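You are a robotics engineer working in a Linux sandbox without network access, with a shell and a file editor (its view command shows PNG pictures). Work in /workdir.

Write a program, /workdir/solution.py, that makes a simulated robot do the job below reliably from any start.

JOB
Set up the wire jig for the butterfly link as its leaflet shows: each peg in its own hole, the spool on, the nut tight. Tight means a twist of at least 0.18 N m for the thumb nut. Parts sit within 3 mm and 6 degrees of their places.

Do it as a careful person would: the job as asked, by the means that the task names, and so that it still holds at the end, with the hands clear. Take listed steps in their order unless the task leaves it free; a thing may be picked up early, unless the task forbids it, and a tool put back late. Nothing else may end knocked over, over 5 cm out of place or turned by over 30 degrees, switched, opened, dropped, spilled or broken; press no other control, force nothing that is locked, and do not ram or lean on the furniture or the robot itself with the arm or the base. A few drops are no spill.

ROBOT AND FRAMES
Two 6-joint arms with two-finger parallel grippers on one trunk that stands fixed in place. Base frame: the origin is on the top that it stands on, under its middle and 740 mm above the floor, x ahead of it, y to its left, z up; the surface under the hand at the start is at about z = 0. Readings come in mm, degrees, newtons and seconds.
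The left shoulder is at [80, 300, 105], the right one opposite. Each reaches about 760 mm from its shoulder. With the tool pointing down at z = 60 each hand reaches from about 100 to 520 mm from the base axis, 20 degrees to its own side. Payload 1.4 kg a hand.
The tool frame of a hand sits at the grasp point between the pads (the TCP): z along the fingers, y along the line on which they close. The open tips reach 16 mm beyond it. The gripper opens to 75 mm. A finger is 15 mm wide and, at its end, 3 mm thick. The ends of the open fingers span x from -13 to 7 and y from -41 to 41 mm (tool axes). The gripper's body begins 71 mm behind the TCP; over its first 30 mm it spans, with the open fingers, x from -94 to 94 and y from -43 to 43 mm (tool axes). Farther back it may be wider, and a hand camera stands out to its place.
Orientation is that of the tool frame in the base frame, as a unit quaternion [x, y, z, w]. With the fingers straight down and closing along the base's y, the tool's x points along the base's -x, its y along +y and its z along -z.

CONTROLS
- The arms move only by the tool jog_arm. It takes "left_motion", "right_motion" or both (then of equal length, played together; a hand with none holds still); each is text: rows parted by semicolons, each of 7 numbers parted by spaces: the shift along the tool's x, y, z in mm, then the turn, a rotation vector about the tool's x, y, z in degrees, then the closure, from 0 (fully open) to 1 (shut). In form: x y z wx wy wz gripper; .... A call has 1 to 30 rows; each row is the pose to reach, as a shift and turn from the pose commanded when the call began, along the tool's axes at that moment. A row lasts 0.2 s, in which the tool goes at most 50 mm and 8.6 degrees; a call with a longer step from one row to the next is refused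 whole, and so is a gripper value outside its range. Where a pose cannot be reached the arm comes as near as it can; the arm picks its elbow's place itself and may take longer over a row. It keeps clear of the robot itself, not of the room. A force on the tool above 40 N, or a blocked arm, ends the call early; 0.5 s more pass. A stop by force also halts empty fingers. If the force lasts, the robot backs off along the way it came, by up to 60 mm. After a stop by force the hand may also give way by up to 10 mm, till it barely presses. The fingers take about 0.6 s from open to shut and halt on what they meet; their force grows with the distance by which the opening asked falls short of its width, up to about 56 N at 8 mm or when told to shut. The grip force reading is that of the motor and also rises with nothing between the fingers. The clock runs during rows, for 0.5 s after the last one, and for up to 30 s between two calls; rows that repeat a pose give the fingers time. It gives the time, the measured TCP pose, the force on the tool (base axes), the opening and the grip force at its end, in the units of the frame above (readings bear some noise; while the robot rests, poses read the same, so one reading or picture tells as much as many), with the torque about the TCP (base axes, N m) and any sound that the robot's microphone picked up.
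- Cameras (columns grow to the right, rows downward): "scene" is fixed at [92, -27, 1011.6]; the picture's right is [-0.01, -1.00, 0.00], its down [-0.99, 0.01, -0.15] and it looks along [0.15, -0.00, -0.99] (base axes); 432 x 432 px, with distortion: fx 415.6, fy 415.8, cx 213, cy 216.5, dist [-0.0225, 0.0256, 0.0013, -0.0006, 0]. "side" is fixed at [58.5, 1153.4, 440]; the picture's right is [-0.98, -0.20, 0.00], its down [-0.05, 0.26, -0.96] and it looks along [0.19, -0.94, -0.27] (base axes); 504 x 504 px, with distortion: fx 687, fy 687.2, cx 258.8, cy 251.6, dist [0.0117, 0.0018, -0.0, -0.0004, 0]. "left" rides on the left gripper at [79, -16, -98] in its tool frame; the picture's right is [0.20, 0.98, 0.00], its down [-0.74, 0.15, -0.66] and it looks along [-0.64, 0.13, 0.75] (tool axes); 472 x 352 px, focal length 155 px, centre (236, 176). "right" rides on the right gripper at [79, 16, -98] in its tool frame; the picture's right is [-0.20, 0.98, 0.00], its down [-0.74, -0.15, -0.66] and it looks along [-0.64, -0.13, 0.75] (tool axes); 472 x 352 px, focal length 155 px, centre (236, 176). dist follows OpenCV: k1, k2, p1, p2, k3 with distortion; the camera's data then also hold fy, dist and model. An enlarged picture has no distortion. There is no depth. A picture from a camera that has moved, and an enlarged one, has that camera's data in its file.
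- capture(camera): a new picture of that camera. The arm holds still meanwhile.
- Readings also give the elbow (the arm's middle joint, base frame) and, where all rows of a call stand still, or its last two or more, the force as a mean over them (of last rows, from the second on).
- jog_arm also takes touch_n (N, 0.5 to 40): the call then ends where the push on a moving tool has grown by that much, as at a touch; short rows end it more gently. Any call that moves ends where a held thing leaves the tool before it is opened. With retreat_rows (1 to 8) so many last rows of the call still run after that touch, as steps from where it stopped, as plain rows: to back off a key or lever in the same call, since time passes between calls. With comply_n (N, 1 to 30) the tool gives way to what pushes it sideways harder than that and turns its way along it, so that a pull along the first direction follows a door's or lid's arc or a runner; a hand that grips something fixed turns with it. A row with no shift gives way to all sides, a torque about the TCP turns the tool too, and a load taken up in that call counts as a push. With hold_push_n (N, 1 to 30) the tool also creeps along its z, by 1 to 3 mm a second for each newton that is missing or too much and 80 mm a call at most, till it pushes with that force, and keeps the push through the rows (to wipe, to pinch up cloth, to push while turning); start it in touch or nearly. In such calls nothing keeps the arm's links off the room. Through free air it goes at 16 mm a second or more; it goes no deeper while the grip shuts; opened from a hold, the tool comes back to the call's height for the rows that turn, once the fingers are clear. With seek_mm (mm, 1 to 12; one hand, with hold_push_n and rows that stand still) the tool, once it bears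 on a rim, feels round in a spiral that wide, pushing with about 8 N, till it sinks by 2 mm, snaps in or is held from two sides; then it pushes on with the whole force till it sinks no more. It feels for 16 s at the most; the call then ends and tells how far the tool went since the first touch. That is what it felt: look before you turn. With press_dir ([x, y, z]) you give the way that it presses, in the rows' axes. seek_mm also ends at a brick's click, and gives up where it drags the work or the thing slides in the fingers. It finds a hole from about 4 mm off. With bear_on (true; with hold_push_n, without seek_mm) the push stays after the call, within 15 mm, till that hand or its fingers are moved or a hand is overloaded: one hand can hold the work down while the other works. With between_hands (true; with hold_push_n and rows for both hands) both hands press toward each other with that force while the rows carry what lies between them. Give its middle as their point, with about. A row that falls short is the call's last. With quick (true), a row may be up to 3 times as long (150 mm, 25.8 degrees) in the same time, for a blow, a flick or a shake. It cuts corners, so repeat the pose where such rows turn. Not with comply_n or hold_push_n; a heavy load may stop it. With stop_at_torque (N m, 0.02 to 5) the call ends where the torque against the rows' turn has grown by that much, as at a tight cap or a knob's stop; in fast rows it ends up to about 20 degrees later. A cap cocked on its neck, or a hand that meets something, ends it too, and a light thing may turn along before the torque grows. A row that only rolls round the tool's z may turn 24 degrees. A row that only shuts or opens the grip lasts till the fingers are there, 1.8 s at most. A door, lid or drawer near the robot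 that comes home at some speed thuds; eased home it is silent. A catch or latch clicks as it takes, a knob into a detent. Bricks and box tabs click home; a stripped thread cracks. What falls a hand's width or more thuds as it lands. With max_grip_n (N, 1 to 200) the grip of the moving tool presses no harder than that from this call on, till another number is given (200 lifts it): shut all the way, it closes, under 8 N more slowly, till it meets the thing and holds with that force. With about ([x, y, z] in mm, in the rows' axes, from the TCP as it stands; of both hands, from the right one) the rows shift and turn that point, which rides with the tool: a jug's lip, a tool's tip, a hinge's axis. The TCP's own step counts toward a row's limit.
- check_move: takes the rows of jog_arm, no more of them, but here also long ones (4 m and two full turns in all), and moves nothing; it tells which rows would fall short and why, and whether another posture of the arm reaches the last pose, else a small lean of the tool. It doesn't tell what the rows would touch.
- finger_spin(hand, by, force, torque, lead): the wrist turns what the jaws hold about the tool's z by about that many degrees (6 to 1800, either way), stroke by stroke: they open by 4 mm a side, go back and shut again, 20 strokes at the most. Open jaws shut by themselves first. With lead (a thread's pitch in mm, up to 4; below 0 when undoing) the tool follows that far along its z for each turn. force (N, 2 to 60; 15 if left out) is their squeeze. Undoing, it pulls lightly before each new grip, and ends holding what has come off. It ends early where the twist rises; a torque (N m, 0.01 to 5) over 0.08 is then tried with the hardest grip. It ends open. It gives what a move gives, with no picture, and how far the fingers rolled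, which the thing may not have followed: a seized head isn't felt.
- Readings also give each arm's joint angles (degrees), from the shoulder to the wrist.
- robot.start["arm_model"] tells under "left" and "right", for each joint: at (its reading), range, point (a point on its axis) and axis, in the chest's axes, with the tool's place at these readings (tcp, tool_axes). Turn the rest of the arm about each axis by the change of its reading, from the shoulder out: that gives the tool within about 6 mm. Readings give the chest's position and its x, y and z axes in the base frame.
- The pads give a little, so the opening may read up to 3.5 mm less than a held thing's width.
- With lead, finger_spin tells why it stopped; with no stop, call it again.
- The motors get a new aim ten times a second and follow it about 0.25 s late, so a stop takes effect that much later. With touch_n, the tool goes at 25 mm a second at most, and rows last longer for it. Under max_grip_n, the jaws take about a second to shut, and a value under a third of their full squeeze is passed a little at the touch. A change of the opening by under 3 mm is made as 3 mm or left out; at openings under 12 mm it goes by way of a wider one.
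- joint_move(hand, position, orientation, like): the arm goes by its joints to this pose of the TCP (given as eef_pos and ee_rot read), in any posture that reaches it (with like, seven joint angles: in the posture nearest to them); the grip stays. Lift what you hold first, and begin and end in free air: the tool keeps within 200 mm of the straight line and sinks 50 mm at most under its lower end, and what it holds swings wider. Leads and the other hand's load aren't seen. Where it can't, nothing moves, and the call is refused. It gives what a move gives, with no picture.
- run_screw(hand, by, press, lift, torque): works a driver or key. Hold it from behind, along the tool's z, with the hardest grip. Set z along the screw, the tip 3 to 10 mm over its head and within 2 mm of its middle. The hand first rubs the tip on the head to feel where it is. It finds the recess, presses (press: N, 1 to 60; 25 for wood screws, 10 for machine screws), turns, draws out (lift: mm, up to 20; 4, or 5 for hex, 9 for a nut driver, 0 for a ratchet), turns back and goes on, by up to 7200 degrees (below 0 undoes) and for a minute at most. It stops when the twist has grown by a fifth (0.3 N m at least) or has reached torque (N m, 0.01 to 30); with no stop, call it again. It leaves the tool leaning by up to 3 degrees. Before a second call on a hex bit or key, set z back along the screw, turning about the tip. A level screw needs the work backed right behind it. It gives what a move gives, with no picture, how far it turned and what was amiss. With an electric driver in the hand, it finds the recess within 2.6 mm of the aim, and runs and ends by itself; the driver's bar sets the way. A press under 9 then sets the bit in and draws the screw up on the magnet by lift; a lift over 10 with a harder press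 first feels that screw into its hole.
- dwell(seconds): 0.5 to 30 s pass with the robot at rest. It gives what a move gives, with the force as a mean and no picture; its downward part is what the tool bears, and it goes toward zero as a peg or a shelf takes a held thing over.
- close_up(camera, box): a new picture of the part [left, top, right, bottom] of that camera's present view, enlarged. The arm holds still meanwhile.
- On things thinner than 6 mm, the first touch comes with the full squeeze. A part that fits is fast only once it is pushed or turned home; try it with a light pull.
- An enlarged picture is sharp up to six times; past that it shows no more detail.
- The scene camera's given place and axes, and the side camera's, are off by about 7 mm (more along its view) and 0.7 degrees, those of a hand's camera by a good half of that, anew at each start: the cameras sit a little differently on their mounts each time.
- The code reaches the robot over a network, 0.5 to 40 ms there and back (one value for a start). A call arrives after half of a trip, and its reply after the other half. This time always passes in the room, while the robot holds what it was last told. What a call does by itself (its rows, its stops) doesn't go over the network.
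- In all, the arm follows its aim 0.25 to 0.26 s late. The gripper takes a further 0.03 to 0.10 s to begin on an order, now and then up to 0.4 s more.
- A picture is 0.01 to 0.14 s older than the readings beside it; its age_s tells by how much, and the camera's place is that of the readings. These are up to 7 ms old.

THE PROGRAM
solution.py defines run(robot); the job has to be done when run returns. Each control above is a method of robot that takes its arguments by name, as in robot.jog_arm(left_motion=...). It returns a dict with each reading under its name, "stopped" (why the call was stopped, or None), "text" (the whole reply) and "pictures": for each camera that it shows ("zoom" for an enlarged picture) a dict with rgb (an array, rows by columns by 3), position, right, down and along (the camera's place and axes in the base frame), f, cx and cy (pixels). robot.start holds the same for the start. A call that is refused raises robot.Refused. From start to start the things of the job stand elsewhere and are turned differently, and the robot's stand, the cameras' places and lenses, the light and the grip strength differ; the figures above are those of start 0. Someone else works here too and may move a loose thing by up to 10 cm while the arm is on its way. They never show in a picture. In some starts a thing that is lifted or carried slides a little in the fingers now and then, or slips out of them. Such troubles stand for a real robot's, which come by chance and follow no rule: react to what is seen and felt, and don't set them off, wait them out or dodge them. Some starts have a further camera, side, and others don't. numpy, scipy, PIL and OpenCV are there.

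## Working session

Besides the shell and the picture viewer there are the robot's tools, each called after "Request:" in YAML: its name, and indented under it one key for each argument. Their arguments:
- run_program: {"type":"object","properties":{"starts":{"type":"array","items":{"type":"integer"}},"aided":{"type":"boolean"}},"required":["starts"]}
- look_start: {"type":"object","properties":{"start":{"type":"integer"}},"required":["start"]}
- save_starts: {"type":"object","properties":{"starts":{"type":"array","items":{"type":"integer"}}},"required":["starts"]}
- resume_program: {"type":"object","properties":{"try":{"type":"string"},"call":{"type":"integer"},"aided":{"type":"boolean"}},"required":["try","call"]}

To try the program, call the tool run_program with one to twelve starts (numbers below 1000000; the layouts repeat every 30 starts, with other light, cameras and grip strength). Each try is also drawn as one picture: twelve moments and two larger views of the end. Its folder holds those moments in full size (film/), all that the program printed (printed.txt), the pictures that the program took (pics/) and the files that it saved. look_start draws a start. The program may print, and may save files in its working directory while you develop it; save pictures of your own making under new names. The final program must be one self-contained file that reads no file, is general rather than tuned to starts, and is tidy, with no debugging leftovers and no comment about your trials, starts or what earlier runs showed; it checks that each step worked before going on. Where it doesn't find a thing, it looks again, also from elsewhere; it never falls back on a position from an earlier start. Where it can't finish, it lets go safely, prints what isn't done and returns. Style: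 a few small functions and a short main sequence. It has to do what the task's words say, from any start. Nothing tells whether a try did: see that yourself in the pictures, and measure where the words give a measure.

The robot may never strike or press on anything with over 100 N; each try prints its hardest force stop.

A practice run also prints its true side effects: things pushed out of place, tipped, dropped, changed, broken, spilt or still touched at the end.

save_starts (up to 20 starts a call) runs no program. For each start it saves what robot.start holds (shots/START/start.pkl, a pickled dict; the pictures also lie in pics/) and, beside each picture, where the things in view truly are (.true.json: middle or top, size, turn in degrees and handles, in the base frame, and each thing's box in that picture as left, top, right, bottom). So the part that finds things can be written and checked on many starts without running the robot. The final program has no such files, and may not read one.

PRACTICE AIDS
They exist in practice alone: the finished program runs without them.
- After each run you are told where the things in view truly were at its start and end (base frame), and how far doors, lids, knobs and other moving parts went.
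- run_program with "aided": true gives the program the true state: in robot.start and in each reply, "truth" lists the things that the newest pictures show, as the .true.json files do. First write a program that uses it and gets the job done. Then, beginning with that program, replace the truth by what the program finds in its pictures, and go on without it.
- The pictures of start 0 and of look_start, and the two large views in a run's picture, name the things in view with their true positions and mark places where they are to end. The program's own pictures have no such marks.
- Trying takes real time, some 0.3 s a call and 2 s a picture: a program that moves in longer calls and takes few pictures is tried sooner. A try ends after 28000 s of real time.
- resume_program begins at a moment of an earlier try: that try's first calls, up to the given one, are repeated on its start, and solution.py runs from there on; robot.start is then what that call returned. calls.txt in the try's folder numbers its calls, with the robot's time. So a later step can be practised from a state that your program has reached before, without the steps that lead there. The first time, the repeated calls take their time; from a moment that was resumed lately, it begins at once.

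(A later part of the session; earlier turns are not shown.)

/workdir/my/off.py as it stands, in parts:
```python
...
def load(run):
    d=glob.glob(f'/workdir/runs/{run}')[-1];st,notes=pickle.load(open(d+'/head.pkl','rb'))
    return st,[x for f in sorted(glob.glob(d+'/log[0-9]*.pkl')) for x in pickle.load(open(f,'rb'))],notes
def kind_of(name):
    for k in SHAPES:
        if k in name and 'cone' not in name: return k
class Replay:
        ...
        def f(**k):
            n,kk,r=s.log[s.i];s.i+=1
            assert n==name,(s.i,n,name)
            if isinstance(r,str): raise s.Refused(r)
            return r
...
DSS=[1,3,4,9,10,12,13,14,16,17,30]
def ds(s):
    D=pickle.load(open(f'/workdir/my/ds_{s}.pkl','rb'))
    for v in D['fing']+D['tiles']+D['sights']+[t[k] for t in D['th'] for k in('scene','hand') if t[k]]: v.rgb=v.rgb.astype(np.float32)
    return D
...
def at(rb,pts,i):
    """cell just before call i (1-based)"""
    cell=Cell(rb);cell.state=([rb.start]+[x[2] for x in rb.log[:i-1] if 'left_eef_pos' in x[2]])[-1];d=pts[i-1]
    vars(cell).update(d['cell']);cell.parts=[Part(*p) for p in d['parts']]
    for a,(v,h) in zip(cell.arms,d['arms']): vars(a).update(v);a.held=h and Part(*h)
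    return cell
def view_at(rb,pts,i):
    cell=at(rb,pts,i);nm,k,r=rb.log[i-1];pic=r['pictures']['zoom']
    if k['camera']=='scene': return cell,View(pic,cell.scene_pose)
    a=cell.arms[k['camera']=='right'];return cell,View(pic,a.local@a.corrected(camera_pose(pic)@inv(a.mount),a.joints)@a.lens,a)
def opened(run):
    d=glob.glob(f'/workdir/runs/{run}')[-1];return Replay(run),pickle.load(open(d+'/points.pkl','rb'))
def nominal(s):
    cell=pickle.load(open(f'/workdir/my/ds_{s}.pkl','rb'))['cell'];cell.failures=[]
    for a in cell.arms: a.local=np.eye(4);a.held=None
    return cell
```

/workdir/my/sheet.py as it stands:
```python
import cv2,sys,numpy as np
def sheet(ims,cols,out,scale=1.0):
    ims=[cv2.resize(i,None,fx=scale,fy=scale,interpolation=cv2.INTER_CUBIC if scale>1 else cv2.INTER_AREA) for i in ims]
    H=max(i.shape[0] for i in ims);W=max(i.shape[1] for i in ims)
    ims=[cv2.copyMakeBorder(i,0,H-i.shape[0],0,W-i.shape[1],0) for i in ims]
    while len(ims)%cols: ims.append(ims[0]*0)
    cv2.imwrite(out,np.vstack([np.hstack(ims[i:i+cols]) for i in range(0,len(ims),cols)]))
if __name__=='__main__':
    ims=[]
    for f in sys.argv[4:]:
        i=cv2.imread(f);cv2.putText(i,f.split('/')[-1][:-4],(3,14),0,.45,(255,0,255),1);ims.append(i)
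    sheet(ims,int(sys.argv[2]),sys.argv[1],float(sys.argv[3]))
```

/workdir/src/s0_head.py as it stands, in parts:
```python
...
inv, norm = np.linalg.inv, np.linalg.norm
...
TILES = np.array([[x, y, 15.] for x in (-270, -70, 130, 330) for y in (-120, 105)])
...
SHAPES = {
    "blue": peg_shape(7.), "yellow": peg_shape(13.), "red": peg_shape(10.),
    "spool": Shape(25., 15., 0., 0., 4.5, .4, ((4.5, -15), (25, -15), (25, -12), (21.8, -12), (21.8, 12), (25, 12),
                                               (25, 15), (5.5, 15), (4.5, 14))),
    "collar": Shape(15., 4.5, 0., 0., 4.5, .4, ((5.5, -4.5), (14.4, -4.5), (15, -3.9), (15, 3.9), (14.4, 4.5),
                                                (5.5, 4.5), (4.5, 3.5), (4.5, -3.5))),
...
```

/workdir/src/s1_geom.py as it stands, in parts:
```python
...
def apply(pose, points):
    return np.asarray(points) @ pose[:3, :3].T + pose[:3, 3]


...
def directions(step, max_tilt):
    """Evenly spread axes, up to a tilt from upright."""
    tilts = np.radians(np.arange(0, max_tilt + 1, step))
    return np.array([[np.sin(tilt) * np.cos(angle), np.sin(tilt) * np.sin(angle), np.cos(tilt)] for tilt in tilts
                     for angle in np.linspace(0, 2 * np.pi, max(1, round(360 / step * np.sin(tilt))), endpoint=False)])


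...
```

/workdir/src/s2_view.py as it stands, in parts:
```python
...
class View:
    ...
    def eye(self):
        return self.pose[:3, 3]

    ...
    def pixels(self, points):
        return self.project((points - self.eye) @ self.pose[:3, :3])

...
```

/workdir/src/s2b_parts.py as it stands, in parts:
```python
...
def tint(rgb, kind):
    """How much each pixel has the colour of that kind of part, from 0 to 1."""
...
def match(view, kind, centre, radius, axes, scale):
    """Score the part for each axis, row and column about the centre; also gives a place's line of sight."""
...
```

View /workdir/my/a.jpg

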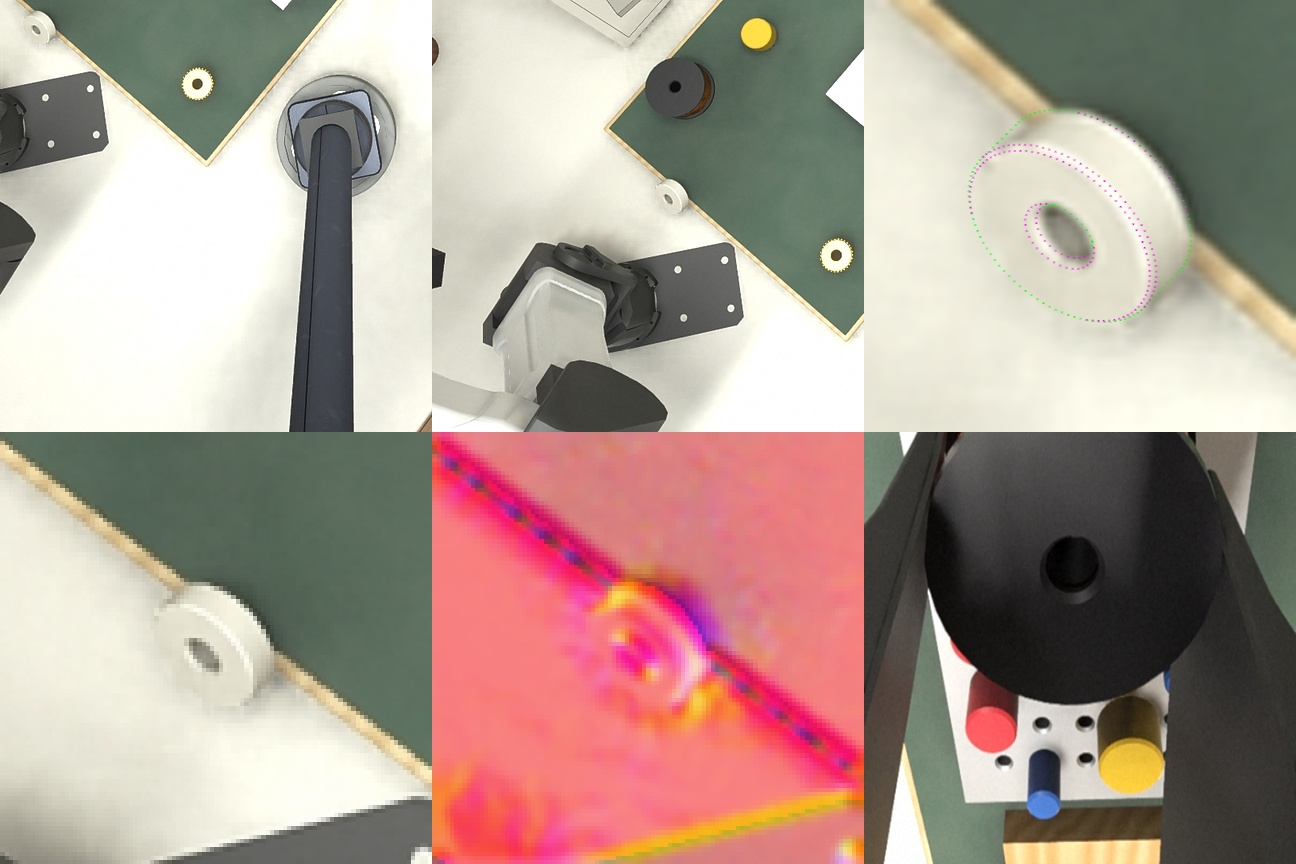

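```bash
cd /workdir && cat > my/t19.py <<'E'
exec(open('/workdir/my/off.py').read())
def cases():
    for d in sorted(glob.glob('runs/01[57]*')):
        rb,pts=opened(d[5:]);i0=[i for i,n in rb.notes if n.startswith('still' if '017' in d else 'jig moved')][0]
        cell=at(rb,pts,i0+1);cell.robot=None
        yield int(d.split('start')[1]),cell,[(view_at(rb,pts,i0+1+k)[1],c,150) for k,c in enumerate(TILES)]
    for s in DSS:
        D=ds(s);yield s,nominal(s),[(v,c,150) for v,c in zip(D['tiles'],TILES)]
out=[]
for s,cell,tiles in cases():
    th={(kind_of(t['name']),tuple(t['centre'])) for f in glob.glob(f'shots/{s%30}/pics/*.true.json') for t in json.load(open(f))['things'] if kind_of(t['name'])}
    for v,_,_ in tiles: v.rgb=v.rgb.astype(np.uint8)
    out.append((s,cell,tiles,[(k,apply(cell.base,c)) for k,c in th]));print(s,[norm(v.pixels(c)-216).round() for v,c,_ in tiles][:3],end=' ')
pickle.dump(out,open('my/surveys.pkl','wb'))
E
python3 my/t19.py | tail -c 300
cat > my/t20.py <<'E'
exec(open('/workdir/my/off.py').read())
soft=float(sys.argv[1])
def evidence(view, kind):
    image = cv2.GaussianBlur(np.log(view.rgb + 25), (0, 0), .7)
    image += image - image.mean(2, keepdims=True)
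    slope = cv2.Sobel(image, -1, 1, 0) + 1j * cv2.Sobel(image, -1, 0, 1)
    field = (slope ** 2).sum(2) / ((np.abs(slope) ** 2).sum(2) + soft ** 2)
    edges = cv2.GaussianBlur(np.dstack([field.real, field.imag]), (0, 0), 1)
    return np.dstack([edges, tint(view.rgb, kind)]).astype(np.float32)
ring=np.abs(np.hypot(*np.mgrid[-7:8,-7:8])-6.3)<.8
for s,cell,tiles,th in pickle.load(open('my/surveys.pkl','rb')):
    if s not in(3,4,5,7,9,12,13,14,16): continue
    for v,_,_ in tiles: v.rgb=v.rgb.astype(np.float32)
    out=[]
    for kind in ('collar','nut'):
        axes=directions(22.5,70);F=[]
        for v,c,r in tiles:
            sc,ray=match(v,kind,c,r,axes,1.);best=sc.max(0);sharp=best-cv2.dilate(best,ring.astype(np.uint8))
            for row,col in np.argwhere((best==ndimage.maximum_filter(best,15))&(best>.45)):
                P=v.eye+ray(row,col)*(15-v.eye[2])/ray(row,col)[2];k=[k for k,X in th if norm((X-P)[:2])<SHAPES[k].radius+(4 if k!=kind else -3)]
                if kind in k or not k and all(norm((X-P)[:2])>25 for k,X in th if k==kind): F.append((best[row,col],sharp[row,col],kind in k))
        F=np.array(F);t=F[F[:,2]>0];f=F[F[:,2]==0]
        if not len(t): out.append('none');continue
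        t=t[t[:,0].argmax()];out.append(f"{kind} {t[0]:.2f} {t[1]:.2f} ranks "+' '.join(f'{(f[:,:2]@w>t[:2]@w).sum():3d}' for w in ([1,0],[1,1],[1,2],[0,1]))+f' fmax {f[:,1].max():.2f}')
    print(f'{s:2d}',' | '.join(out))
E
(python3 my/t20.py .25 > /tmp/a.txt &  python3 my/t20.py .12 > /tmp/b.txt; wait); paste /tmp/a.txt /tmp/b.txt | sed 's/ranks//g; s/collar/c/g; s/ \+/ /g'
```

```text
p.float64(107.0), np.float64(105.0), np.float64(125.0)] 14 [np.float64(104.0), np.float64(103.0), np.float64(122.0)] 16 [np.float64(119.0), np.float64(121.0), np.float64(133.0)] 17 [np.float64(113.0), np.float64(111.0), np.float64(129.0)] 30 [np.float64(100.0), np.float64(100.0), np.float64(121.0)]  3 c 1.19 0.48 0 0 0 0 fmax 0.21 | nut 1.20 0.44 0 1 1 1 fmax 0.58	 3 c 1.29 0.43 0 0 0 0 fmax 0.25 | nut 1.24 0.36 0 1 1 2 fmax 0.59
 5 c 1.60 0.87 0 0 0 0 fmax 0.22 | nut 0.97 0.48 0 0 0 0 fmax 0.43	 5 c 1.63 0.81 0 0 0 0 fmax 0.24 | nut 1.09 0.45 0 0 0 0 fmax 0.43
 7 c 1.27 0.50 0 0 0 0 fmax 0.20 | nut 1.44 0.75 0 0 0 0 fmax 0.73	 7 c 1.38 0.52 0 0 0 0 fmax 0.25 | nut 1.46 0.69 0 0 0 1 fmax 0.74
 9 c 1.23 0.47 0 0 0 0 fmax 0.21 | nut 0.80 0.38 3 1 1 1 fmax 0.73	 9 c 1.33 0.42 0 0 0 0 fmax 0.23 | nut 0.83 0.38 3 1 1 1 fmax 0.75
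13 c 0.99 0.18 1 0 0 6 fmax 0.20 | nut 1.32 0.60 0 0 0 0 fmax 0.25	13 c 1.12 0.16 1 0 0 13 fmax 0.22 | nut 1.37 0.55 0 0 0 0 fmax 0.30
16 c 1.40 0.68 0 0 0 0 fmax 0.20 | nut 1.09 0.63 1 1 1 0 fmax 0.61	16 c 1.47 0.61 0 0 0 0 fmax 0.21 | nut 1.14 0.57 1 1 1 1 fmax 0.64
 4 c 0.76 0.20 31 1 0 5 fmax 0.23 | nut 1.63 0.81 0 0 0 0 fmax 0.60	 4 c 0.87 0.21 29 10 0 3 fmax 0.23 | nut 1.65 0.72 0 0 0 0 fmax 0.61
 5 c 1.61 0.85 0 0 0 0 fmax 0.21 | nut 0.99 0.49 0 0 0 0 fmax 0.41	 5 c 1.64 0.78 0 0 0 0 fmax 0.23 | nut 1.11 0.46 0 0 0 0 fmax 0.41
 3 c 1.21 0.50 0 0 0 0 fmax 0.16 | nut 1.14 0.43 0 0 0 0 fmax 0.40	 3 c 1.32 0.45 0 0 0 0 fmax 0.14 | nut 1.19 0.36 0 0 0 1 fmax 0.39
 4 c 0.77 0.22 16 0 0 0 fmax 0.18 | nut 1.51 0.79 0 0 0 0 fmax 0.11	 4 c 0.86 0.22 21 0 0 0 fmax 0.16 | nut 1.53 0.70 0 0 0 0 fmax 0.17
 9 c 1.27 0.50 0 0 0 0 fmax 0.21 | nut 0.78 0.44 0 0 0 0 fmax 0.29	 9 c 1.36 0.47 0 0 0 0 fmax 0.20 | nut 0.80 0.38 0 0 0 0 fmax 0.30
12 c 1.26 0.46 0 0 0 0 fmax 0.24 | nut 1.44 0.82 0 0 0 0 fmax 0.42	12 c 1.36 0.48 0 0 0 0 fmax 0.21 | nut 1.48 0.74 0 0 0 0 fmax 0.42
13 c 0.95 0.15 1 0 0 11 fmax 0.20 | nut 1.34 0.72 0 0 0 0 fmax 0.07	13 c 1.08 0.17 3 0 0 2 fmax 0.20 | nut 1.39 0.72 0 0 0 0 fmax 0.12
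14 c 1.49 0.73 0 0 0 0 fmax 0.34 | nut 1.08 0.49 0 0 0 0 fmax 0.03	14 c 1.54 0.69 0 0 0 0 fmax 0.35 | nut 1.12 0.47 0 0 0 0 fmax 0.27
16 c 1.39 0.65 0 0 0 0 fmax 0.18 | nut 1.11 0.55 0 0 0 0 fmax 0.05	16 c 1.47 0.64 0 0 0 0 fmax 0.15 | nut 1.15 0.49 0 0 0 0 fmax 0.08
```

```bash
cd /workdir && ls && wc -l src/*.py && cat src/s0_head.py src/s1_geom.py src/s2_view.py
```

```text
__pycache__
my
pics
runs
shots
solution.py
src
start0
   86 src/s0_head.py
  121 src/s1_geom.py
  198 src/s2_view.py
  188 src/s2b_parts.py
   42 src/s2c_survey.py
  198 src/s3_arm.py
  103 src/s4_plan.py
  148 src/s5_cell.py
  180 src/s6_grasp.py
  370 src/s7_act.py
 1634 total
"""Set up the wire jig for the butterfly link.

Units are mm, degrees and newtons. All places are in the jig's frame: the origin lies on the table
under the middle of the plate, x runs from the stud toward the holes, y toward the leaflet, z up.
A part's frame has its origin in the middle of its body and z along its axis, up when it is fitted.
"""
import contextlib
import copy
import functools
import itertools
from dataclasses import dataclass

import cv2
import numpy as np
from scipy import ndimage
from scipy.optimize import least_squares
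from scipy.spatial import cKDTree
from scipy.spatial.transform import Rotation

inv, norm = np.linalg.inv, np.linalg.norm
UP = np.array([0., 0., 1.])

# ---------------------------------------------------------------- the kit and its leaflet

PLATE_TOP = 28.
HOLES = np.array([[-21.5 + 18 * col, 36. - 18 * row, PLATE_TOP] for row in range(5) for col in range(7)])
STUD = np.array([-72.5, 0., PLATE_TOP])
STUD_TOP = 82.
BOARD = np.array([[-252., -90, 0], [268, 190, 10]])
PLATE = np.array([[-107.5, -56, 0], [107.5, 56, PLATE_TOP]])
RACK = np.array([[138., -42, 0], [266, 102, 25]])
BASKET = np.array([[425., -115, 0], [690, 220, 95]])
LEAFLET_FOOT, LEAFLET_SPAN, LEAFLET_LEAN = 212., (-235., 270.), np.radians(27)
TILES = np.array([[x, y, 15.] for x in (-270, -70, 130, 330) for y in (-120, 105)])
OUTER_TILES = np.array([[x, y, 15.] for x, y in [(-480, -100), (-480, 130), (-370, 330), (400, 330), (-100, -320), (130, -320), (330, -320)]])
PITCH, NUT_TWIST = 1.25, .27

# (row, column) in the leaflet's view from above; the stud lies beside column 0
PATTERN = {"blue": [(2, 3), (0, 3), (3, 0), (3, 6)], "yellow": [(1, 1), (1, 5)], "red": [(4, 2), (4, 4)]}


@dataclass(frozen=True)
class Shape:
    """A solid of revolution: a body about the origin and, under it, a thinner stem (pin or boss)."""
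    radius: float
    half: float
    stem_radius: float
    stem: float
    bore: float
    chamfer_contrast: float
    profile: tuple

    @property
    def size(self):
        return norm(self.profile, axis=1).max()

    @property
    def girth(self):
        """About the length of its outline."""
        return 7 * self.radius + 4 * self.half

    def surface(self):
        angles = np.radians(np.arange(0, 360, 15))
        return np.vstack([np.c_[r * np.cos(angles), r * np.sin(angles), z + 0 * angles] for r, z in self.profile])


def peg_shape(r):
    corners = (0, -20), (2.1, -20), (3, -18.8), (3, -9), (r, -8.8), (r, 8), (r - 1, 9), (0, 9)
    return Shape(r, 9., 3., 11., 0., .3, tuple((.99 * r, .99 * z) for r, z in corners))


SHAPES = {
    "blue": peg_shape(7.), "yellow": peg_shape(13.), "red": peg_shape(10.),
    "spool": Shape(25., 15., 0., 0., 4.5, .4, ((4.5, -15), (25, -15), (25, -12), (21.8, -12), (21.8, 12), (25, 12),
                                               (25, 15), (5.5, 15), (4.5, 14))),
    "collar": Shape(15., 4.5, 0., 0., 4.5, .4, ((5.5, -4.5), (14.4, -4.5), (15, -3.9), (15, 3.9), (14.4, 4.5),
                                                (5.5, 4.5), (4.5, 3.5), (4.5, -3.5))),
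    "nut": Shape(13., 4.5, 7., 5., 4.1, .6, ((4.1, -9.5), (7.2, -9.5), (7.2, -4.5), (13.2, -4.4), (13.2, 3.1),
                                             (12.2, 4.5), (4.9, 4.5), (4.1, 3.7))),
}


class Trouble(Exception):
    """A step that did not work."""


# ---------------------------------------------------------------- geometry

def frame(rotation=np.eye(3), position=(0, 0, 0)):
    pose = np.eye(4)
    pose[:3, :3], pose[:3, 3] = rotation, position
    return pose


def shift(vector):
    return frame(position=vector)


def screw(step):
    """The pose for a shift and a rotation vector."""
    return frame(cv2.Rodrigues(np.radians(np.array(step[3:], float)))[0], step[:3])


def unscrew(pose):
    return np.r_[pose[:3, 3], Rotation.from_matrix(pose[:3, :3]).as_rotvec(degrees=True)]


def turn(axis, angle):
    return screw(np.r_[0, 0, 0, np.eye(3)["xyz".index(axis)] * angle])


def turned(pose, centre, angle):
    """The pose turned clockwise about the upright through the centre."""
    return shift(centre) @ turn("z", -angle) @ shift(-centre) @ pose


def apply(pose, points):
    return np.asarray(points) @ pose[:3, :3].T + pose[:3, 3]


def unit(vectors):
    return vectors / (norm(vectors, axis=-1, keepdims=True) + 1e-12)


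def angle_between(a, b):
    return np.degrees(np.arccos(np.clip(unit(a) @ unit(b), -1, 1)))


def frame_along(axis, position):
    """A pose whose z is the axis and whose y is level."""
    return shift(position) @ turn("z", np.degrees(np.arctan2(axis[1], axis[0]))) @ turn("y", angle_between(UP, axis))


def directions(step, max_tilt):
    """Evenly spread axes, up to a tilt from upright."""
    tilts = np.radians(np.arange(0, max_tilt + 1, step))
    return np.array([[np.sin(tilt) * np.cos(angle), np.sin(tilt) * np.sin(angle), np.cos(tilt)] for tilt in tilts
                     for angle in np.linspace(0, 2 * np.pi, max(1, round(360 / step * np.sin(tilt))), endpoint=False)])


def aligned(pose, hold, goal):
    """The tool pose, turned least from the given one, that puts a part so held at the goal."""
    axis = (pose @ hold)[:3, 2]
    rotation = screw(np.r_[0, 0, 0, unit(np.cross(axis, goal[:3, 2])) * angle_between(axis, goal[:3, 2])]) @ frame(pose[:3, :3])
    return shift(goal[:3, 3]) @ rotation @ shift(-hold[:3, 3])


def tool_pose(position, heading, pitch=0.):
    """Fingers down, the camera behind as seen along the heading; a pitch lowers the camera's side."""
    return shift(position) @ turn("z", heading) @ turn("y", 180 - pitch)


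def box_distance(points, box):
    gap = np.maximum(box[0] - points, points - box[1])
    return norm(np.maximum(gap, 0), axis=-1) + np.minimum(gap.max(-1), 0)


def cylinder_distance(points, radius, low, high):
    gap = np.stack([np.hypot(points[..., 0], points[..., 1]) - radius,
                    np.maximum(low - points[..., 2], points[..., 2] - high)], -1)
    return norm(np.maximum(gap, 0), axis=-1) + np.minimum(gap.max(-1), 0)


@dataclass(eq=False)
class Part:
    kind: str
    pose: np.ndarray
    score: float = 0.
    fitted: bool = False

    @property
    def shape(self):
        return SHAPES[self.kind]

    @property
    def centre(self):
        return self.pose[:3, 3]

    @property
    def axis(self):
        return self.pose[:3, 2]

    @property
    def nose(self):
        """The middle of the end that goes first when it is fitted."""
        return self.centre - (self.shape.half + self.shape.stem) * self.axis

    @property
    def tilt(self):
        return angle_between(UP, self.axis)

    def apart(self, other):
        """How far the two middles lie apart, seen from above."""
        return norm((self.centre - other.centre)[:2])

    def distance(self, points):
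        local, shape = apply(inv(self.pose), points), self.shape
        return np.minimum(cylinder_distance(local, shape.radius, -shape.half, shape.half),
                          cylinder_distance(local, shape.stem_radius, -shape.half - shape.stem, 0))


# where the parts belong, in the leaflet's order
SEATS = [Part(kind, shift(place + SHAPES[kind].half * UP), fitted=True) for kind, place in
         [(kind, HOLES[7 * row + col]) for kind, holes in PATTERN.items() for row, col in holes]
         + [("spool", STUD), ("collar", STUD + 30 * UP), ("nut", STUD + 44 * UP)]]


# ---------------------------------------------------------------- pictures

class View:
    """An enlarged picture and the pose from which it was taken."""

    def __init__(self, picture, pose, arm=None):
        self.rgb, self.pose, self.arm = picture["rgb"].astype(np.float32), pose, arm
        self.f, self.middle = picture["f"], np.array([picture["cx"], picture["cy"]]) - .5
        if arm:
            self.reading, self.joints, self.opening = camera_pose(picture) @ inv(arm.mount), arm.joints, arm.opening

    @property
    def eye(self):
        return self.pose[:3, 3]

    def project(self, local):
        return self.middle + self.f * local[..., :2] / np.maximum(local[..., 2:], 1.)

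    def pixels(self, points):
        return self.project((points - self.eye) @ self.pose[:3, :3])

    def rays(self, pixels):
        flat = (np.asarray(pixels, float) - self.middle) / self.f
        return unit(np.concatenate([flat, np.ones_like(flat[..., :1])], -1) @ self.pose[:3, :3].T)

    def at_height(self, pixels, z):
        rays = self.rays(pixels)
        return self.eye + rays * (z - self.eye[2]) / rays[..., 2:]

    def contains(self, pixels, border=0.):
        return ((pixels >= border) & (pixels <= np.array(self.rgb.shape[1::-1]) - 1 - border)).all(-1)

    def shows(self, points):
        """Which points lie in the picture and not behind a finger of the hand that took it."""
        shown = self.contains(self.pixels(points), 3)
        if self.arm:
            points, eye = apply(self.arm.lens @ inv(self.pose), points), self.arm.lens[:3, 3]
            x, y, z = (points[:, None] + unit(eye - points)[:, None] * np.arange(0, 90, 2.)[:, None]).T
            depth = np.abs(y) - self.opening / 2
            shown &= ~((z < TIP + 1) & (x < 8) & (x > finger_back(z) - 1) & (depth > -.4) & (depth < 6.5 - .2 * z)).any(0)
        return shown

    def smooth(self):
        return cv2.GaussianBlur(self.rgb, (0, 0), .9)

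    def facing(self, centre, radius, scale):
        """The view turned straight at the centre and cut to the radius, scale pixels to the mm."""
        view, half = copy.copy(self), int(radius * scale)
        view.pose, view.f = frame_along(centre - self.eye, self.eye), scale * norm(centre - self.eye)
        view.middle = np.array([half, half], float)
        grid = np.stack(np.meshgrid(*[np.arange(2 * half + 1)] * 2), -1)
        view.rgb = sample(cv2.GaussianBlur(self.rgb, (0, 0), .35 * self.f / view.f), self.pixels(self.eye + 100 * view.rays(grid)))
        return view

    def from_above(self, low, high, z, scale):
        """The picture as a map of the level z, scale pixels to the mm, and where it is covered."""
        xs, ys = np.meshgrid(np.arange(low[0], high[0], 1 / scale), np.arange(low[1], high[1], 1 / scale))
        pixels = self.pixels(np.stack([xs, ys, np.full_like(xs, z)], -1))
        return sample(self.rgb, pixels), self.contains(pixels)


def sample(image, pixels):
    grid = pixels.astype(np.float32).reshape(len(pixels), -1, 2)
    values = cv2.remap(image, grid, None, cv2.INTER_LINEAR, borderMode=cv2.BORDER_REPLICATE)
    return values.reshape(pixels.shape[:-1] + image.shape[2:])


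def close_up(cell, camera, pose, centre, radius):
    """An enlarged picture of the ball about the centre, by a camera at that pose."""
    whole = View(cell.robot.start["pictures"][camera], pose)
    corners = whole.pixels(centre + radius * directions(45, 180))
    size = np.array(whole.rgb.shape[1::-1])
    half = size / 2 * np.clip((np.ptp(corners, axis=0) / size).max(), 1 / 6, 1)
    middle = np.clip((corners.min(0) + corners.max(0)) / 2, half, size - half)
    box = [int(round(value)) for value in (*(middle - half), *(middle + half))]
    return cell.call("close_up", camera=camera, box=box)["pictures"]["zoom"]


def look(cell, arm, centre, radius):
    """A view of a place in the room from a hand's camera or, with no arm, from the scene camera."""
    if arm is None:
        return View(close_up(cell, "scene", cell.scene_pose, centre, radius), cell.scene_pose)
    picture = close_up(cell, arm.name, arm.pose @ arm.lens, centre, radius)
    return View(picture, arm.local @ arm.corrected(camera_pose(picture) @ inv(arm.mount), arm.joints) @ arm.lens, arm)


def look_at_hand(arm, centre, radius):
    """A view in the tool frame."""
    return View(close_up(arm.cell, arm.name, arm.lens, np.array(centre), radius), arm.lens, arm)


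# ---------------------------------------------------------------- finding the jig

def dark_spots(view, low, high, scale=3):
    """Middles of the round dark spots, as large as the jig's holes, at the level of its plate."""
    level = PLATE_TOP - 1
    image, covered = view.from_above(low, high, level, scale)
    grey = cv2.GaussianBlur(image.mean(2), (0, 0), .4 * scale)
    ground = cv2.morphologyEx(grey, cv2.MORPH_CLOSE, cv2.getStructuringElement(cv2.MORPH_ELLIPSE, (11 * scale,) * 2))
    dark = 1 - grey / (ground + 3)
    response = cv2.GaussianBlur(np.clip(dark - .25, 0, .3), (0, 0), 2 * scale)
    covered = ndimage.minimum_filter(covered, 11 * scale, mode="constant")
    peaks = (response == ndimage.maximum_filter(response, 8 * scale)) & (response > .07) & covered
    spots, reach = [], 5 * scale
    for row, col in np.argwhere(peaks):
        patch = np.clip(dark[row - reach:row + reach + 1, col - reach:col + reach + 1] - .65 * dark[row, col], 0, .1)
        if patch.any() and not patch[[0, -1]].any() and not patch[:, [0, -1]].any():
            spots.append([*(low + (ndimage.center_of_mass(patch)[::-1] + np.array([col, row]) - reach) / scale), level])
    return np.array(spots).reshape(-1, 3)


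def match_grid(spots, max_shift):
    """Pair the spots with the jig's holes by growing the grid from a seed; gives both lists of indices."""
    best, grid = (0, [], []), HOLES[:, :2]
    if len(spots) < 8:
        return best[1:]
    tree = cKDTree(spots[:, :2])
    crowded = np.argsort(tree.query(spots[:, :2], 8)[0].sum(1))
    for seed, hole in itertools.product(spots[crowded[:3], :2], grid):
        if norm(seed - hole) > max_shift:
            continue
        placed = grid + seed - hole
        for reach, tolerance in ((27, 5), (45, 3), (200, 3), (200, 2)):
            gaps, nearest = tree.query(placed)
            good = (gaps < tolerance) & (norm(grid - hole, axis=1) < reach)
            warp = cv2.findHomography(grid[good], spots[nearest[good], :2])[0] if good.sum() >= 5 else None
            if warp is None:
                break
            placed = cv2.perspectiveTransform(grid[None], warp)[0]
        else:
            best = max(best, (good.sum() - .01 * norm(seed - hole), np.flatnonzero(good), nearest[good]), key=lambda m: m[0])
    return best[1:]


def match_near(spots, max_shift):
    """Pair the spots with the nearest holes, as far as they agree on one shift."""
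    offsets = spots - HOLES[:, None] + UP
    holes, chosen = np.nonzero(norm(offsets, axis=2) < max_shift)
    votes = offsets[holes, chosen]
    agreeing = max(norm(votes[:, None] - votes, axis=2) < 2.5, key=sum, default=[])
    return holes[agreeing], chosen[agreeing]


def resect(view, points, pixels, spread):
    """The view's pose that best explains the pixels, given how far off it may be (mm, degrees)."""
    spread = np.repeat(spread, 3)

    def errors(step):
        seen = view.project(apply(inv(view.pose @ screw(step)), points))
        return np.r_[(seen - pixels).ravel() / .35, step / spread]

    return view.pose @ screw(least_squares(errors, np.zeros(6), loss="soft_l1").x)


def register(view, max_shift, spread):
    """Correct the view's pose by the jig's holes; gives the indices of the holes that it shows."""
    low, high = HOLES.min(0)[:2] - max_shift - 10, HOLES.max(0)[:2] + max_shift + 10
    spots = dark_spots(view, low, high)
    holes, chosen = (match_grid if max_shift > 9 else match_near)(spots, max_shift)
    if len(holes) < 5:
        return []
    view.pose = resect(view, HOLES[holes] - UP, view.pixels(spots[chosen]), spread)
    return holes


def find_jig(cell):
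    """Place the robot and the scene camera in the jig's frame."""
    cell.base = np.eye(4)
    cell.scene_pose = camera_pose(cell.robot.start["pictures"]["scene"])
    for middle in ((290, 30), (290, 200), (290, -140)):
        view = look(cell, None, np.r_[middle, PLATE_TOP], 210)
        spots = dark_spots(view, np.subtract(middle, 230.), np.add(middle, 230.), 2)
        if len(spots) < 30:
            continue
        gaps, near = cKDTree(spots).query(spots, 5)
        links = (spots[near] - spots[:, None])[np.abs(gaps - 18) < 1.5]
        field = np.median(spots[(np.abs(gaps - 18) < 1.5).sum(1) >= 3], axis=0)
        heading = np.degrees(np.angle(((links[:, 0] + 1j * links[:, 1]) ** 4).sum())) / 4
        found = []
        for quarter in range(4):
            base = shift(HOLES.mean(0) * [1, 1, 0]) @ turn("z", -heading - 90 * quarter) @ shift(-field * [1, 1, 0])
            holes, chosen = match_grid(apply(base, spots), 40)
            if len(holes) >= 28:
                base = shift((HOLES[holes] - apply(base, spots[chosen])).mean(0) * [1, 1, 0]) @ base
                ends = apply(inv(base), [[x, y, PLATE_TOP] for x in (-55, 122) for y in (-45, -25, 25, 45)])
                light = sample(view.rgb, view.pixels(ends)).mean(1)
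                found.append((light[:4].mean() - light[4:].mean(), base))
        if found:
            cell.base = max(found, key=lambda guess: guess[0])[1]
            cell.scene_pose = cell.base @ cell.scene_pose
            view = look(cell, None, HOLES.mean(0), 90)
            if len(register(view, 8, (9, .7))) >= 25:
                cell.scene_pose = view.pose
                return
    raise Trouble("the jig was not found")
```

```bash
cd /workdir && cat src/s2b_parts.py src/s2c_survey.py
```

```text
# ---------------------------------------------------------------- seeing the parts

def ramp(values, zero, one):
    return np.clip((values - zero) / (one - zero), 0, 1)


def tint(rgb, kind):
    """How much each pixel has the colour of that kind of part, from 0 to 1."""
    hue, saturation, value = cv2.split(cv2.cvtColor(rgb / 255, cv2.COLOR_RGB2HSV))

    def near(middle, width, least):
        return ramp(np.abs((hue - middle + 180) % 360 - 180), width + 4, width) * ramp(saturation, least - .12, least)

    if kind == "collar":
        return ramp(saturation, .36, .26) * ramp(value, .25, .45)
    if kind == "spool":
        return np.maximum(ramp(value, .6, .45) * (1 - near(125, 55, .15)), near(24, 10, .65))
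    if kind == "nut":
        return np.maximum(near(48, 14, .56), ramp(value, .95, 1) * near(52, 14, .1))
    return near(*{"blue": (222, 18, .33), "red": (358, 10, .52), "yellow": (50, 10, .52)}[kind])


@functools.lru_cache(maxsize=None)
def own_outline(shape, polar, distance):
    """Visible edges (points, directions, weights) of a shape seen from a place in its x-z plane."""
    eye = distance * np.array([np.sin(np.radians(polar)) + 1e-6, 0, np.cos(np.radians(polar))])
    corners = np.array(shape.profile, float)
    sides = np.roll(corners, -1, 0) - corners
    normals, edges = unit(sides[:, ::-1] * [1, -1]), []
    for i, (r, z) in enumerate(corners):
        angles = np.linspace(0, 2 * np.pi, int(2 * np.pi * r), endpoint=False)
        cos, sin = np.cos(angles), np.sin(angles)
        before, after = (out * (eye[0] * cos - r) + up * (eye[2] - z) > 0 for out, up in normals[[i - 1, i]])
        crease = .6 if normals[i - 1] @ normals[i] < .5 else shape.chamfer_contrast
        edges.append(np.c_[r * cos, r * sin, z + 0 * cos, -sin, cos, 0 * cos, (before ^ after) + crease * (before & after)])
        out, up = normals[i]
        if out > .1 and abs(r - up * (eye[2] - z) / out) < eye[0]:
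            cos = (r - up * (eye[2] - z) / out) / eye[0]
            line = corners[i] + np.arange(.5, norm(sides[i]))[:, None] * unit(sides[i])
            for sin in np.sqrt(1 - cos ** 2) * np.array([-1, 1]):
                plane = np.array([[cos, sin, 0], [0, 0, 1]])
                edges.append(np.c_[line @ plane, np.tile([*unit(sides[i]) @ plane, 1], (len(line), 1))])
    edges = np.vstack(edges)
    sight = edges[:, None, :3] + unit(eye - edges[:, :3])[:, None] * np.arange(1, 45, 1.5)[:, None]
    off_axis = np.hypot(sight[..., 0], sight[..., 1])
    outside = corners[:np.argmax(corners[:, 1]) + 1]
    blocked = (off_axis >= 1.23 * shape.bore) & (off_axis < np.interp(sight[..., 2], *outside.T[::-1], 0, 0) - .2)
    edges = edges[(edges[:, 6] > 0) & ~blocked.any(1)]
    return edges[:, :3], edges[:, 3:6], edges[:, 6]


def outline(part, view):
    """The part's visible edges: their places, pixels, normals in the picture and weights."""
    eye = apply(inv(part.pose), view.eye)
    points, directions, weights = own_outline(part.shape, round(angle_between(UP, eye)), 1.2 ** round(np.log(norm(eye)) / np.log(1.2)))
    pose = part.pose @ turn("z", np.degrees(np.arctan2(eye[1], eye[0])))
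    points = apply(pose, points)
    pixels = view.pixels(points)
    along = unit(view.pixels(points + .1 * directions @ pose[:3, :3].T) - pixels)
    return points, pixels, along[:, ::-1] * [1, -1], weights


def evidence(view, kind):
    """For each pixel, the direction of its edge (as a doubled angle) and whether it has the part's colour."""
    image = cv2.GaussianBlur(np.log(view.rgb + 25), (0, 0), .7)
    image += image - image.mean(2, keepdims=True)
    slope = cv2.Sobel(image, -1, 1, 0) + 1j * cv2.Sobel(image, -1, 0, 1)
    field = (slope ** 2).sum(2) / ((np.abs(slope) ** 2).sum(2) + .25 ** 2)
    edges = cv2.GaussianBlur(np.dstack([field.real, field.imag]), (0, 0), 1)
    return np.dstack([edges, tint(view.rgb, kind)]).astype(np.float32)


def template(part, view, reach, shown):
    """What the evidence looks like about a part that lies in the middle of the view, as far as it is shown."""
    points, pixels, normals, weights = outline(part, view)
    pixels = np.round(pixels - view.middle + reach).astype(np.int32)
    weights = weights * shown[pixels[:, 1], pixels[:, 0]]
    doubled = (normals[:, 0] + 1j * normals[:, 1]) ** 2 * weights / part.shape.girth
    image = np.zeros((2 * reach + 1, 2 * reach + 1, 3), np.float32)
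    np.add.at(image, (pixels[:, 1], pixels[:, 0], slice(0, 2)), np.c_[doubled.real, doubled.imag])
    body = np.zeros(image.shape[:2], np.float32)
    pin = ((points - part.centre) @ part.axis < -part.shape.half - .1) & (part.shape.bore == 0)
    cv2.fillConvexPoly(body, cv2.convexHull(pixels[~pin]), 1)
    around = cv2.dilate(body, np.ones((5, 5))) - body
    image[..., 2] = shown * (.5 * body / body.sum() - .3 * (part.shape.bore == 0) * around / around.sum())
    return image, .25 * weights.sum() / part.shape.girth


def match(view, kind, centre, radius, axes, scale):
    """Score the part for each axis, row and column about the centre; also gives a place's line of sight."""
    size = SHAPES[kind].size + 3
    facing, reach = view.facing(centre, radius + size, scale), int(size * scale)
    field, scores, grid = evidence(facing, kind), [], np.mgrid[-reach:reach + 1, -reach:reach + 1].T
    shown = view.shows(view.eye + norm(centre - view.eye) * facing.rays(facing.middle + grid.reshape(-1, 2)))
    for axis in axes:
        image, cost = template(Part(kind, frame_along(axis, centre)), facing, reach, shown.reshape(grid.shape[:2]) | (radius > 10))
        scores.append(cv2.matchTemplate(field, image, cv2.TM_CCORR) - cost)
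    return np.array(scores), lambda row, col: facing.rays([col + reach, row + reach])


def resting(kind, axis, eye, ray):
    """The part, slid along a line of sight till it touches what lies under it."""
    rim = SHAPES[kind].surface() @ frame_along(axis, eye)[:3, :3].T
    heights = np.arange(60., 0, -.5)
    centres = eye + ray * ((heights - eye[2]) / ray[2])[:, None]
    points = centres[:, None] + rim
    gaps = np.min([points[..., 2]] + [box_distance(points, box + [[2, 2, 0], [-2, -2, 0]]) for box in (BOARD, PLATE, RACK)], axis=(0, 2))
    return Part(kind, frame_along(axis, centres[np.argmax(gaps < .25)]))


def edge_offsets(view, pixels, normals, reach):
    """How far along its normal the nearest clear edge lies from each pixel, and how clear it is."""
    steps = np.arange(-np.ceil(reach) - 1, np.ceil(reach) + 1.1, .5)
    lines = sample(view.smooth, pixels[:, None] + normals[:, None] * steps[:, None])
    slope = np.gradient(lines, .5, axis=1)
    strength = norm(2 * slope - slope.mean(2, keepdims=True), axis=2) / (lines.mean((1, 2))[:, None] + 25)
    strength = ndimage.gaussian_filter1d(strength, 1.2, axis=1)
    left, middle, right = strength[:, :-2], strength[:, 1:-1], strength[:, 2:]
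    merit = (middle >= left) * (middle > right) * np.sqrt(middle) * np.exp(-(steps[1:-1] / reach) ** 2)
    best = np.arange(len(pixels)), merit.argmax(1)
    left, middle, right = left[best], middle[best], right[best]
    offsets = steps[1:-1][best[1]] + .25 * (right - left) / np.maximum(2 * middle - left - right, 1e-9)
    clear = (merit[best] > 0) * middle ** 2 / (middle ** 2 + .035 ** 2)
    return offsets * (clear > 0), clear


def refine(part, view, spread):
    """Fit the part's pose to the edges in the view. The spread (mm, degrees) tells how far off it may be."""
    prior, total, part = 1 / np.square(spread), np.zeros(6), Part(part.kind, part.pose)
    for reach in (2., 1.5, 1., 1., .7, .7, .5):
        points, pixels, normals, weights = outline(part, view)
        weights, scale = weights * view.shows(points), view.f / ((part.centre - view.eye) @ view.pose[:3, 2])
        offsets, clear = edge_offsets(view, pixels, normals, max(reach * scale, 1.5))
        pull = np.stack([((view.pixels(points + .01 * way) - pixels) * normals).sum(1) for way in np.eye(3)], 1) * 100
        slope = np.c_[pull, np.radians(np.cross(points - part.centre, pull))]
        agree = clear / (1 + (offsets / max(.35 * reach * scale, .6)) ** 2) ** 2
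        trust = weights ** 2 * agree / (1 + .15 * scale) ** 2
        step = np.linalg.solve(np.diag(prior) + slope.T @ (slope * trust[:, None]), slope.T @ (trust * offsets) - prior * total)
        total += step
        part.pose = screw(np.r_[part.centre + step[:3], step[3:]]) @ frame(part.pose[:3, :3])
    part.score = (weights * (agree - .25)).sum() / part.shape.girth
    return part


def locate(guess, view, radius, axes, spread):
    """The pose near the guess, starting from one of the axes or from the guess itself, that best explains the view."""
    scores, ray = match(view, guess.kind, guess.centre, radius, [guess.axis, *axes], 2.)
    merits, found = scores.max((1, 2)), []
    for i, farther in itertools.product({0, *np.argsort(-merits)[:5]}, (-1.4, 0, 1.4)):
        sight = ray(*np.unravel_index(scores[i].argmax(), scores[i].shape))
        centre = view.eye + sight * (norm(guess.centre - view.eye) + farther * spread[2])
        part = refine(Part(guess.kind, frame_along([guess.axis, *axes][i], centre)), view, spread)
        found.append((merits[i] + 2.5 * part.score - .01 * min(angle_between(part.axis, guess.axis), 8), part))
        part.score += merits[i]
    return max(found, key=lambda option: option[0])[1]


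def all_axes(kind):
    return directions(15, 180 if SHAPES[kind].stem else 90)


def axes_near(axis):
    return directions(7, 14) @ frame_along(axis, (0, 0, 0))[:3, :3].T


def levelled(part, view):
    """The part fitted again as standing or lying exactly, if it nearly does."""
    axis = -part.axis if part.tilt > 90 and not part.shape.stem else part.axis
    if 6 < part.tilt % 90 < 84:
        return Part(part.kind, frame_along(axis, part.centre), part.score)
    axis = axis * ([0, 0, 1] if abs(axis[2]) > .5 else [1, 1, 0])
    return Part(part.kind, refine(Part(part.kind, frame_along(axis, part.centre)), view, [3, 3, 3, .4, .4, 5]).pose, part.score)


def slid(part, eye, centre, weights=np.eye(3)):
    """The part moved along its line of sight to where it is nearest to the centre."""
    ray = part.centre - eye
    return Part(part.kind, shift(ray * (ray @ weights @ (centre - part.centre)) / (ray @ weights @ ray)) @ part.pose, part.score)


def grounded(part, eye):
    """The part moved along its line of sight onto what it seems to rest on, or into the hole that it stands in."""
    top = resting(part.kind, part.axis, eye, part.centre - eye).centre
    in_hole = part.tilt < 10 and not part.shape.bore and top[2] > RACK[1, 2] + part.shape.half + 6
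    rest = min([top, top - in_hole * part.shape.stem * UP], key=lambda centre: abs(centre[2] - part.centre[2]))
    return slid(part, eye, rest, np.diag(UP)) if abs(rest[2] - part.centre[2]) < 7 else part


def likely_places(cell, kind, tiles):
    """The places in the tiles (view, centre, radius) that look most like that kind of part."""
    axes, found = directions(22.5 if kind in ("collar", "nut") else 30, 90), []
    for view, centre, radius in tiles:
        scores, ray = match(view, kind, centre, radius, axes, 1.)
        best = scores.max(0)
        peaks = np.argwhere((best == ndimage.maximum_filter(best, 15)) & (best > .5))
        found += [(best[row, col], axes[scores[:, row, col].argmax()], view.eye, ray(row, col)) for row, col in peaks]
    places = []
    for _, *sight in sorted(found, key=lambda peak: -peak[0]):
        centre = resting(kind, *sight).centre
        on_leaflet = centre[1] > LEAFLET_FOOT + 5 and LEAFLET_SPAN[0] - 20 < centre[0] < LEAFLET_SPAN[1] + 20
        in_reach = min(norm(centre - arm.foot) for arm in cell.arms) < 620
        if in_reach and not on_leaflet and box_distance(centre, BASKET) > 0 and all(norm(centre - other) > 13 for other in places):
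            places.append(centre)
            yield centre


def seen_from_afar(kind, view, centre):
    axes = all_axes(kind)
    scores, ray = match(view, kind, centre, 6, axes, 2.)
    scores[0] += .1
    i, row, col = np.unravel_index(scores.argmax(), scores.shape)
    part = resting(kind, axes[i], view.eye, ray(row, col))
    part.score = scores.max()
    return part


def survey(cell, tiles):
    """Add to the known parts those that the tiles show."""
    for kind in ("blue", "red", "spool", "yellow", "nut", "collar"):
        missing = len(PATTERN.get(kind, [kind])) - sum(part.kind == kind for part in cell.parts)
        free = (place for place in likely_places(cell, kind, tiles)
                if all(norm((place - part.centre)[:2]) > part.shape.radius + 4 for part in cell.parts))
        found = [seen_from_afar(kind, look(cell, tiles[0][0].arm, place, 40), place)
                 for place in itertools.islice(free, missing and missing + 3)]
        note('survey', kind, [(p.centre.round(0).tolist(), round(p.tilt), round(float(p.score), 2)) for p in found])  #dbg
        for part in found:
            part.score -= .12 * sum(norm(pose[:3, 3] - part.centre) < 30 for pose in cell.failures)
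        cell.parts += [part for part in sorted(found, key=lambda part: -part.score)[:missing] if part.score > .7]
```

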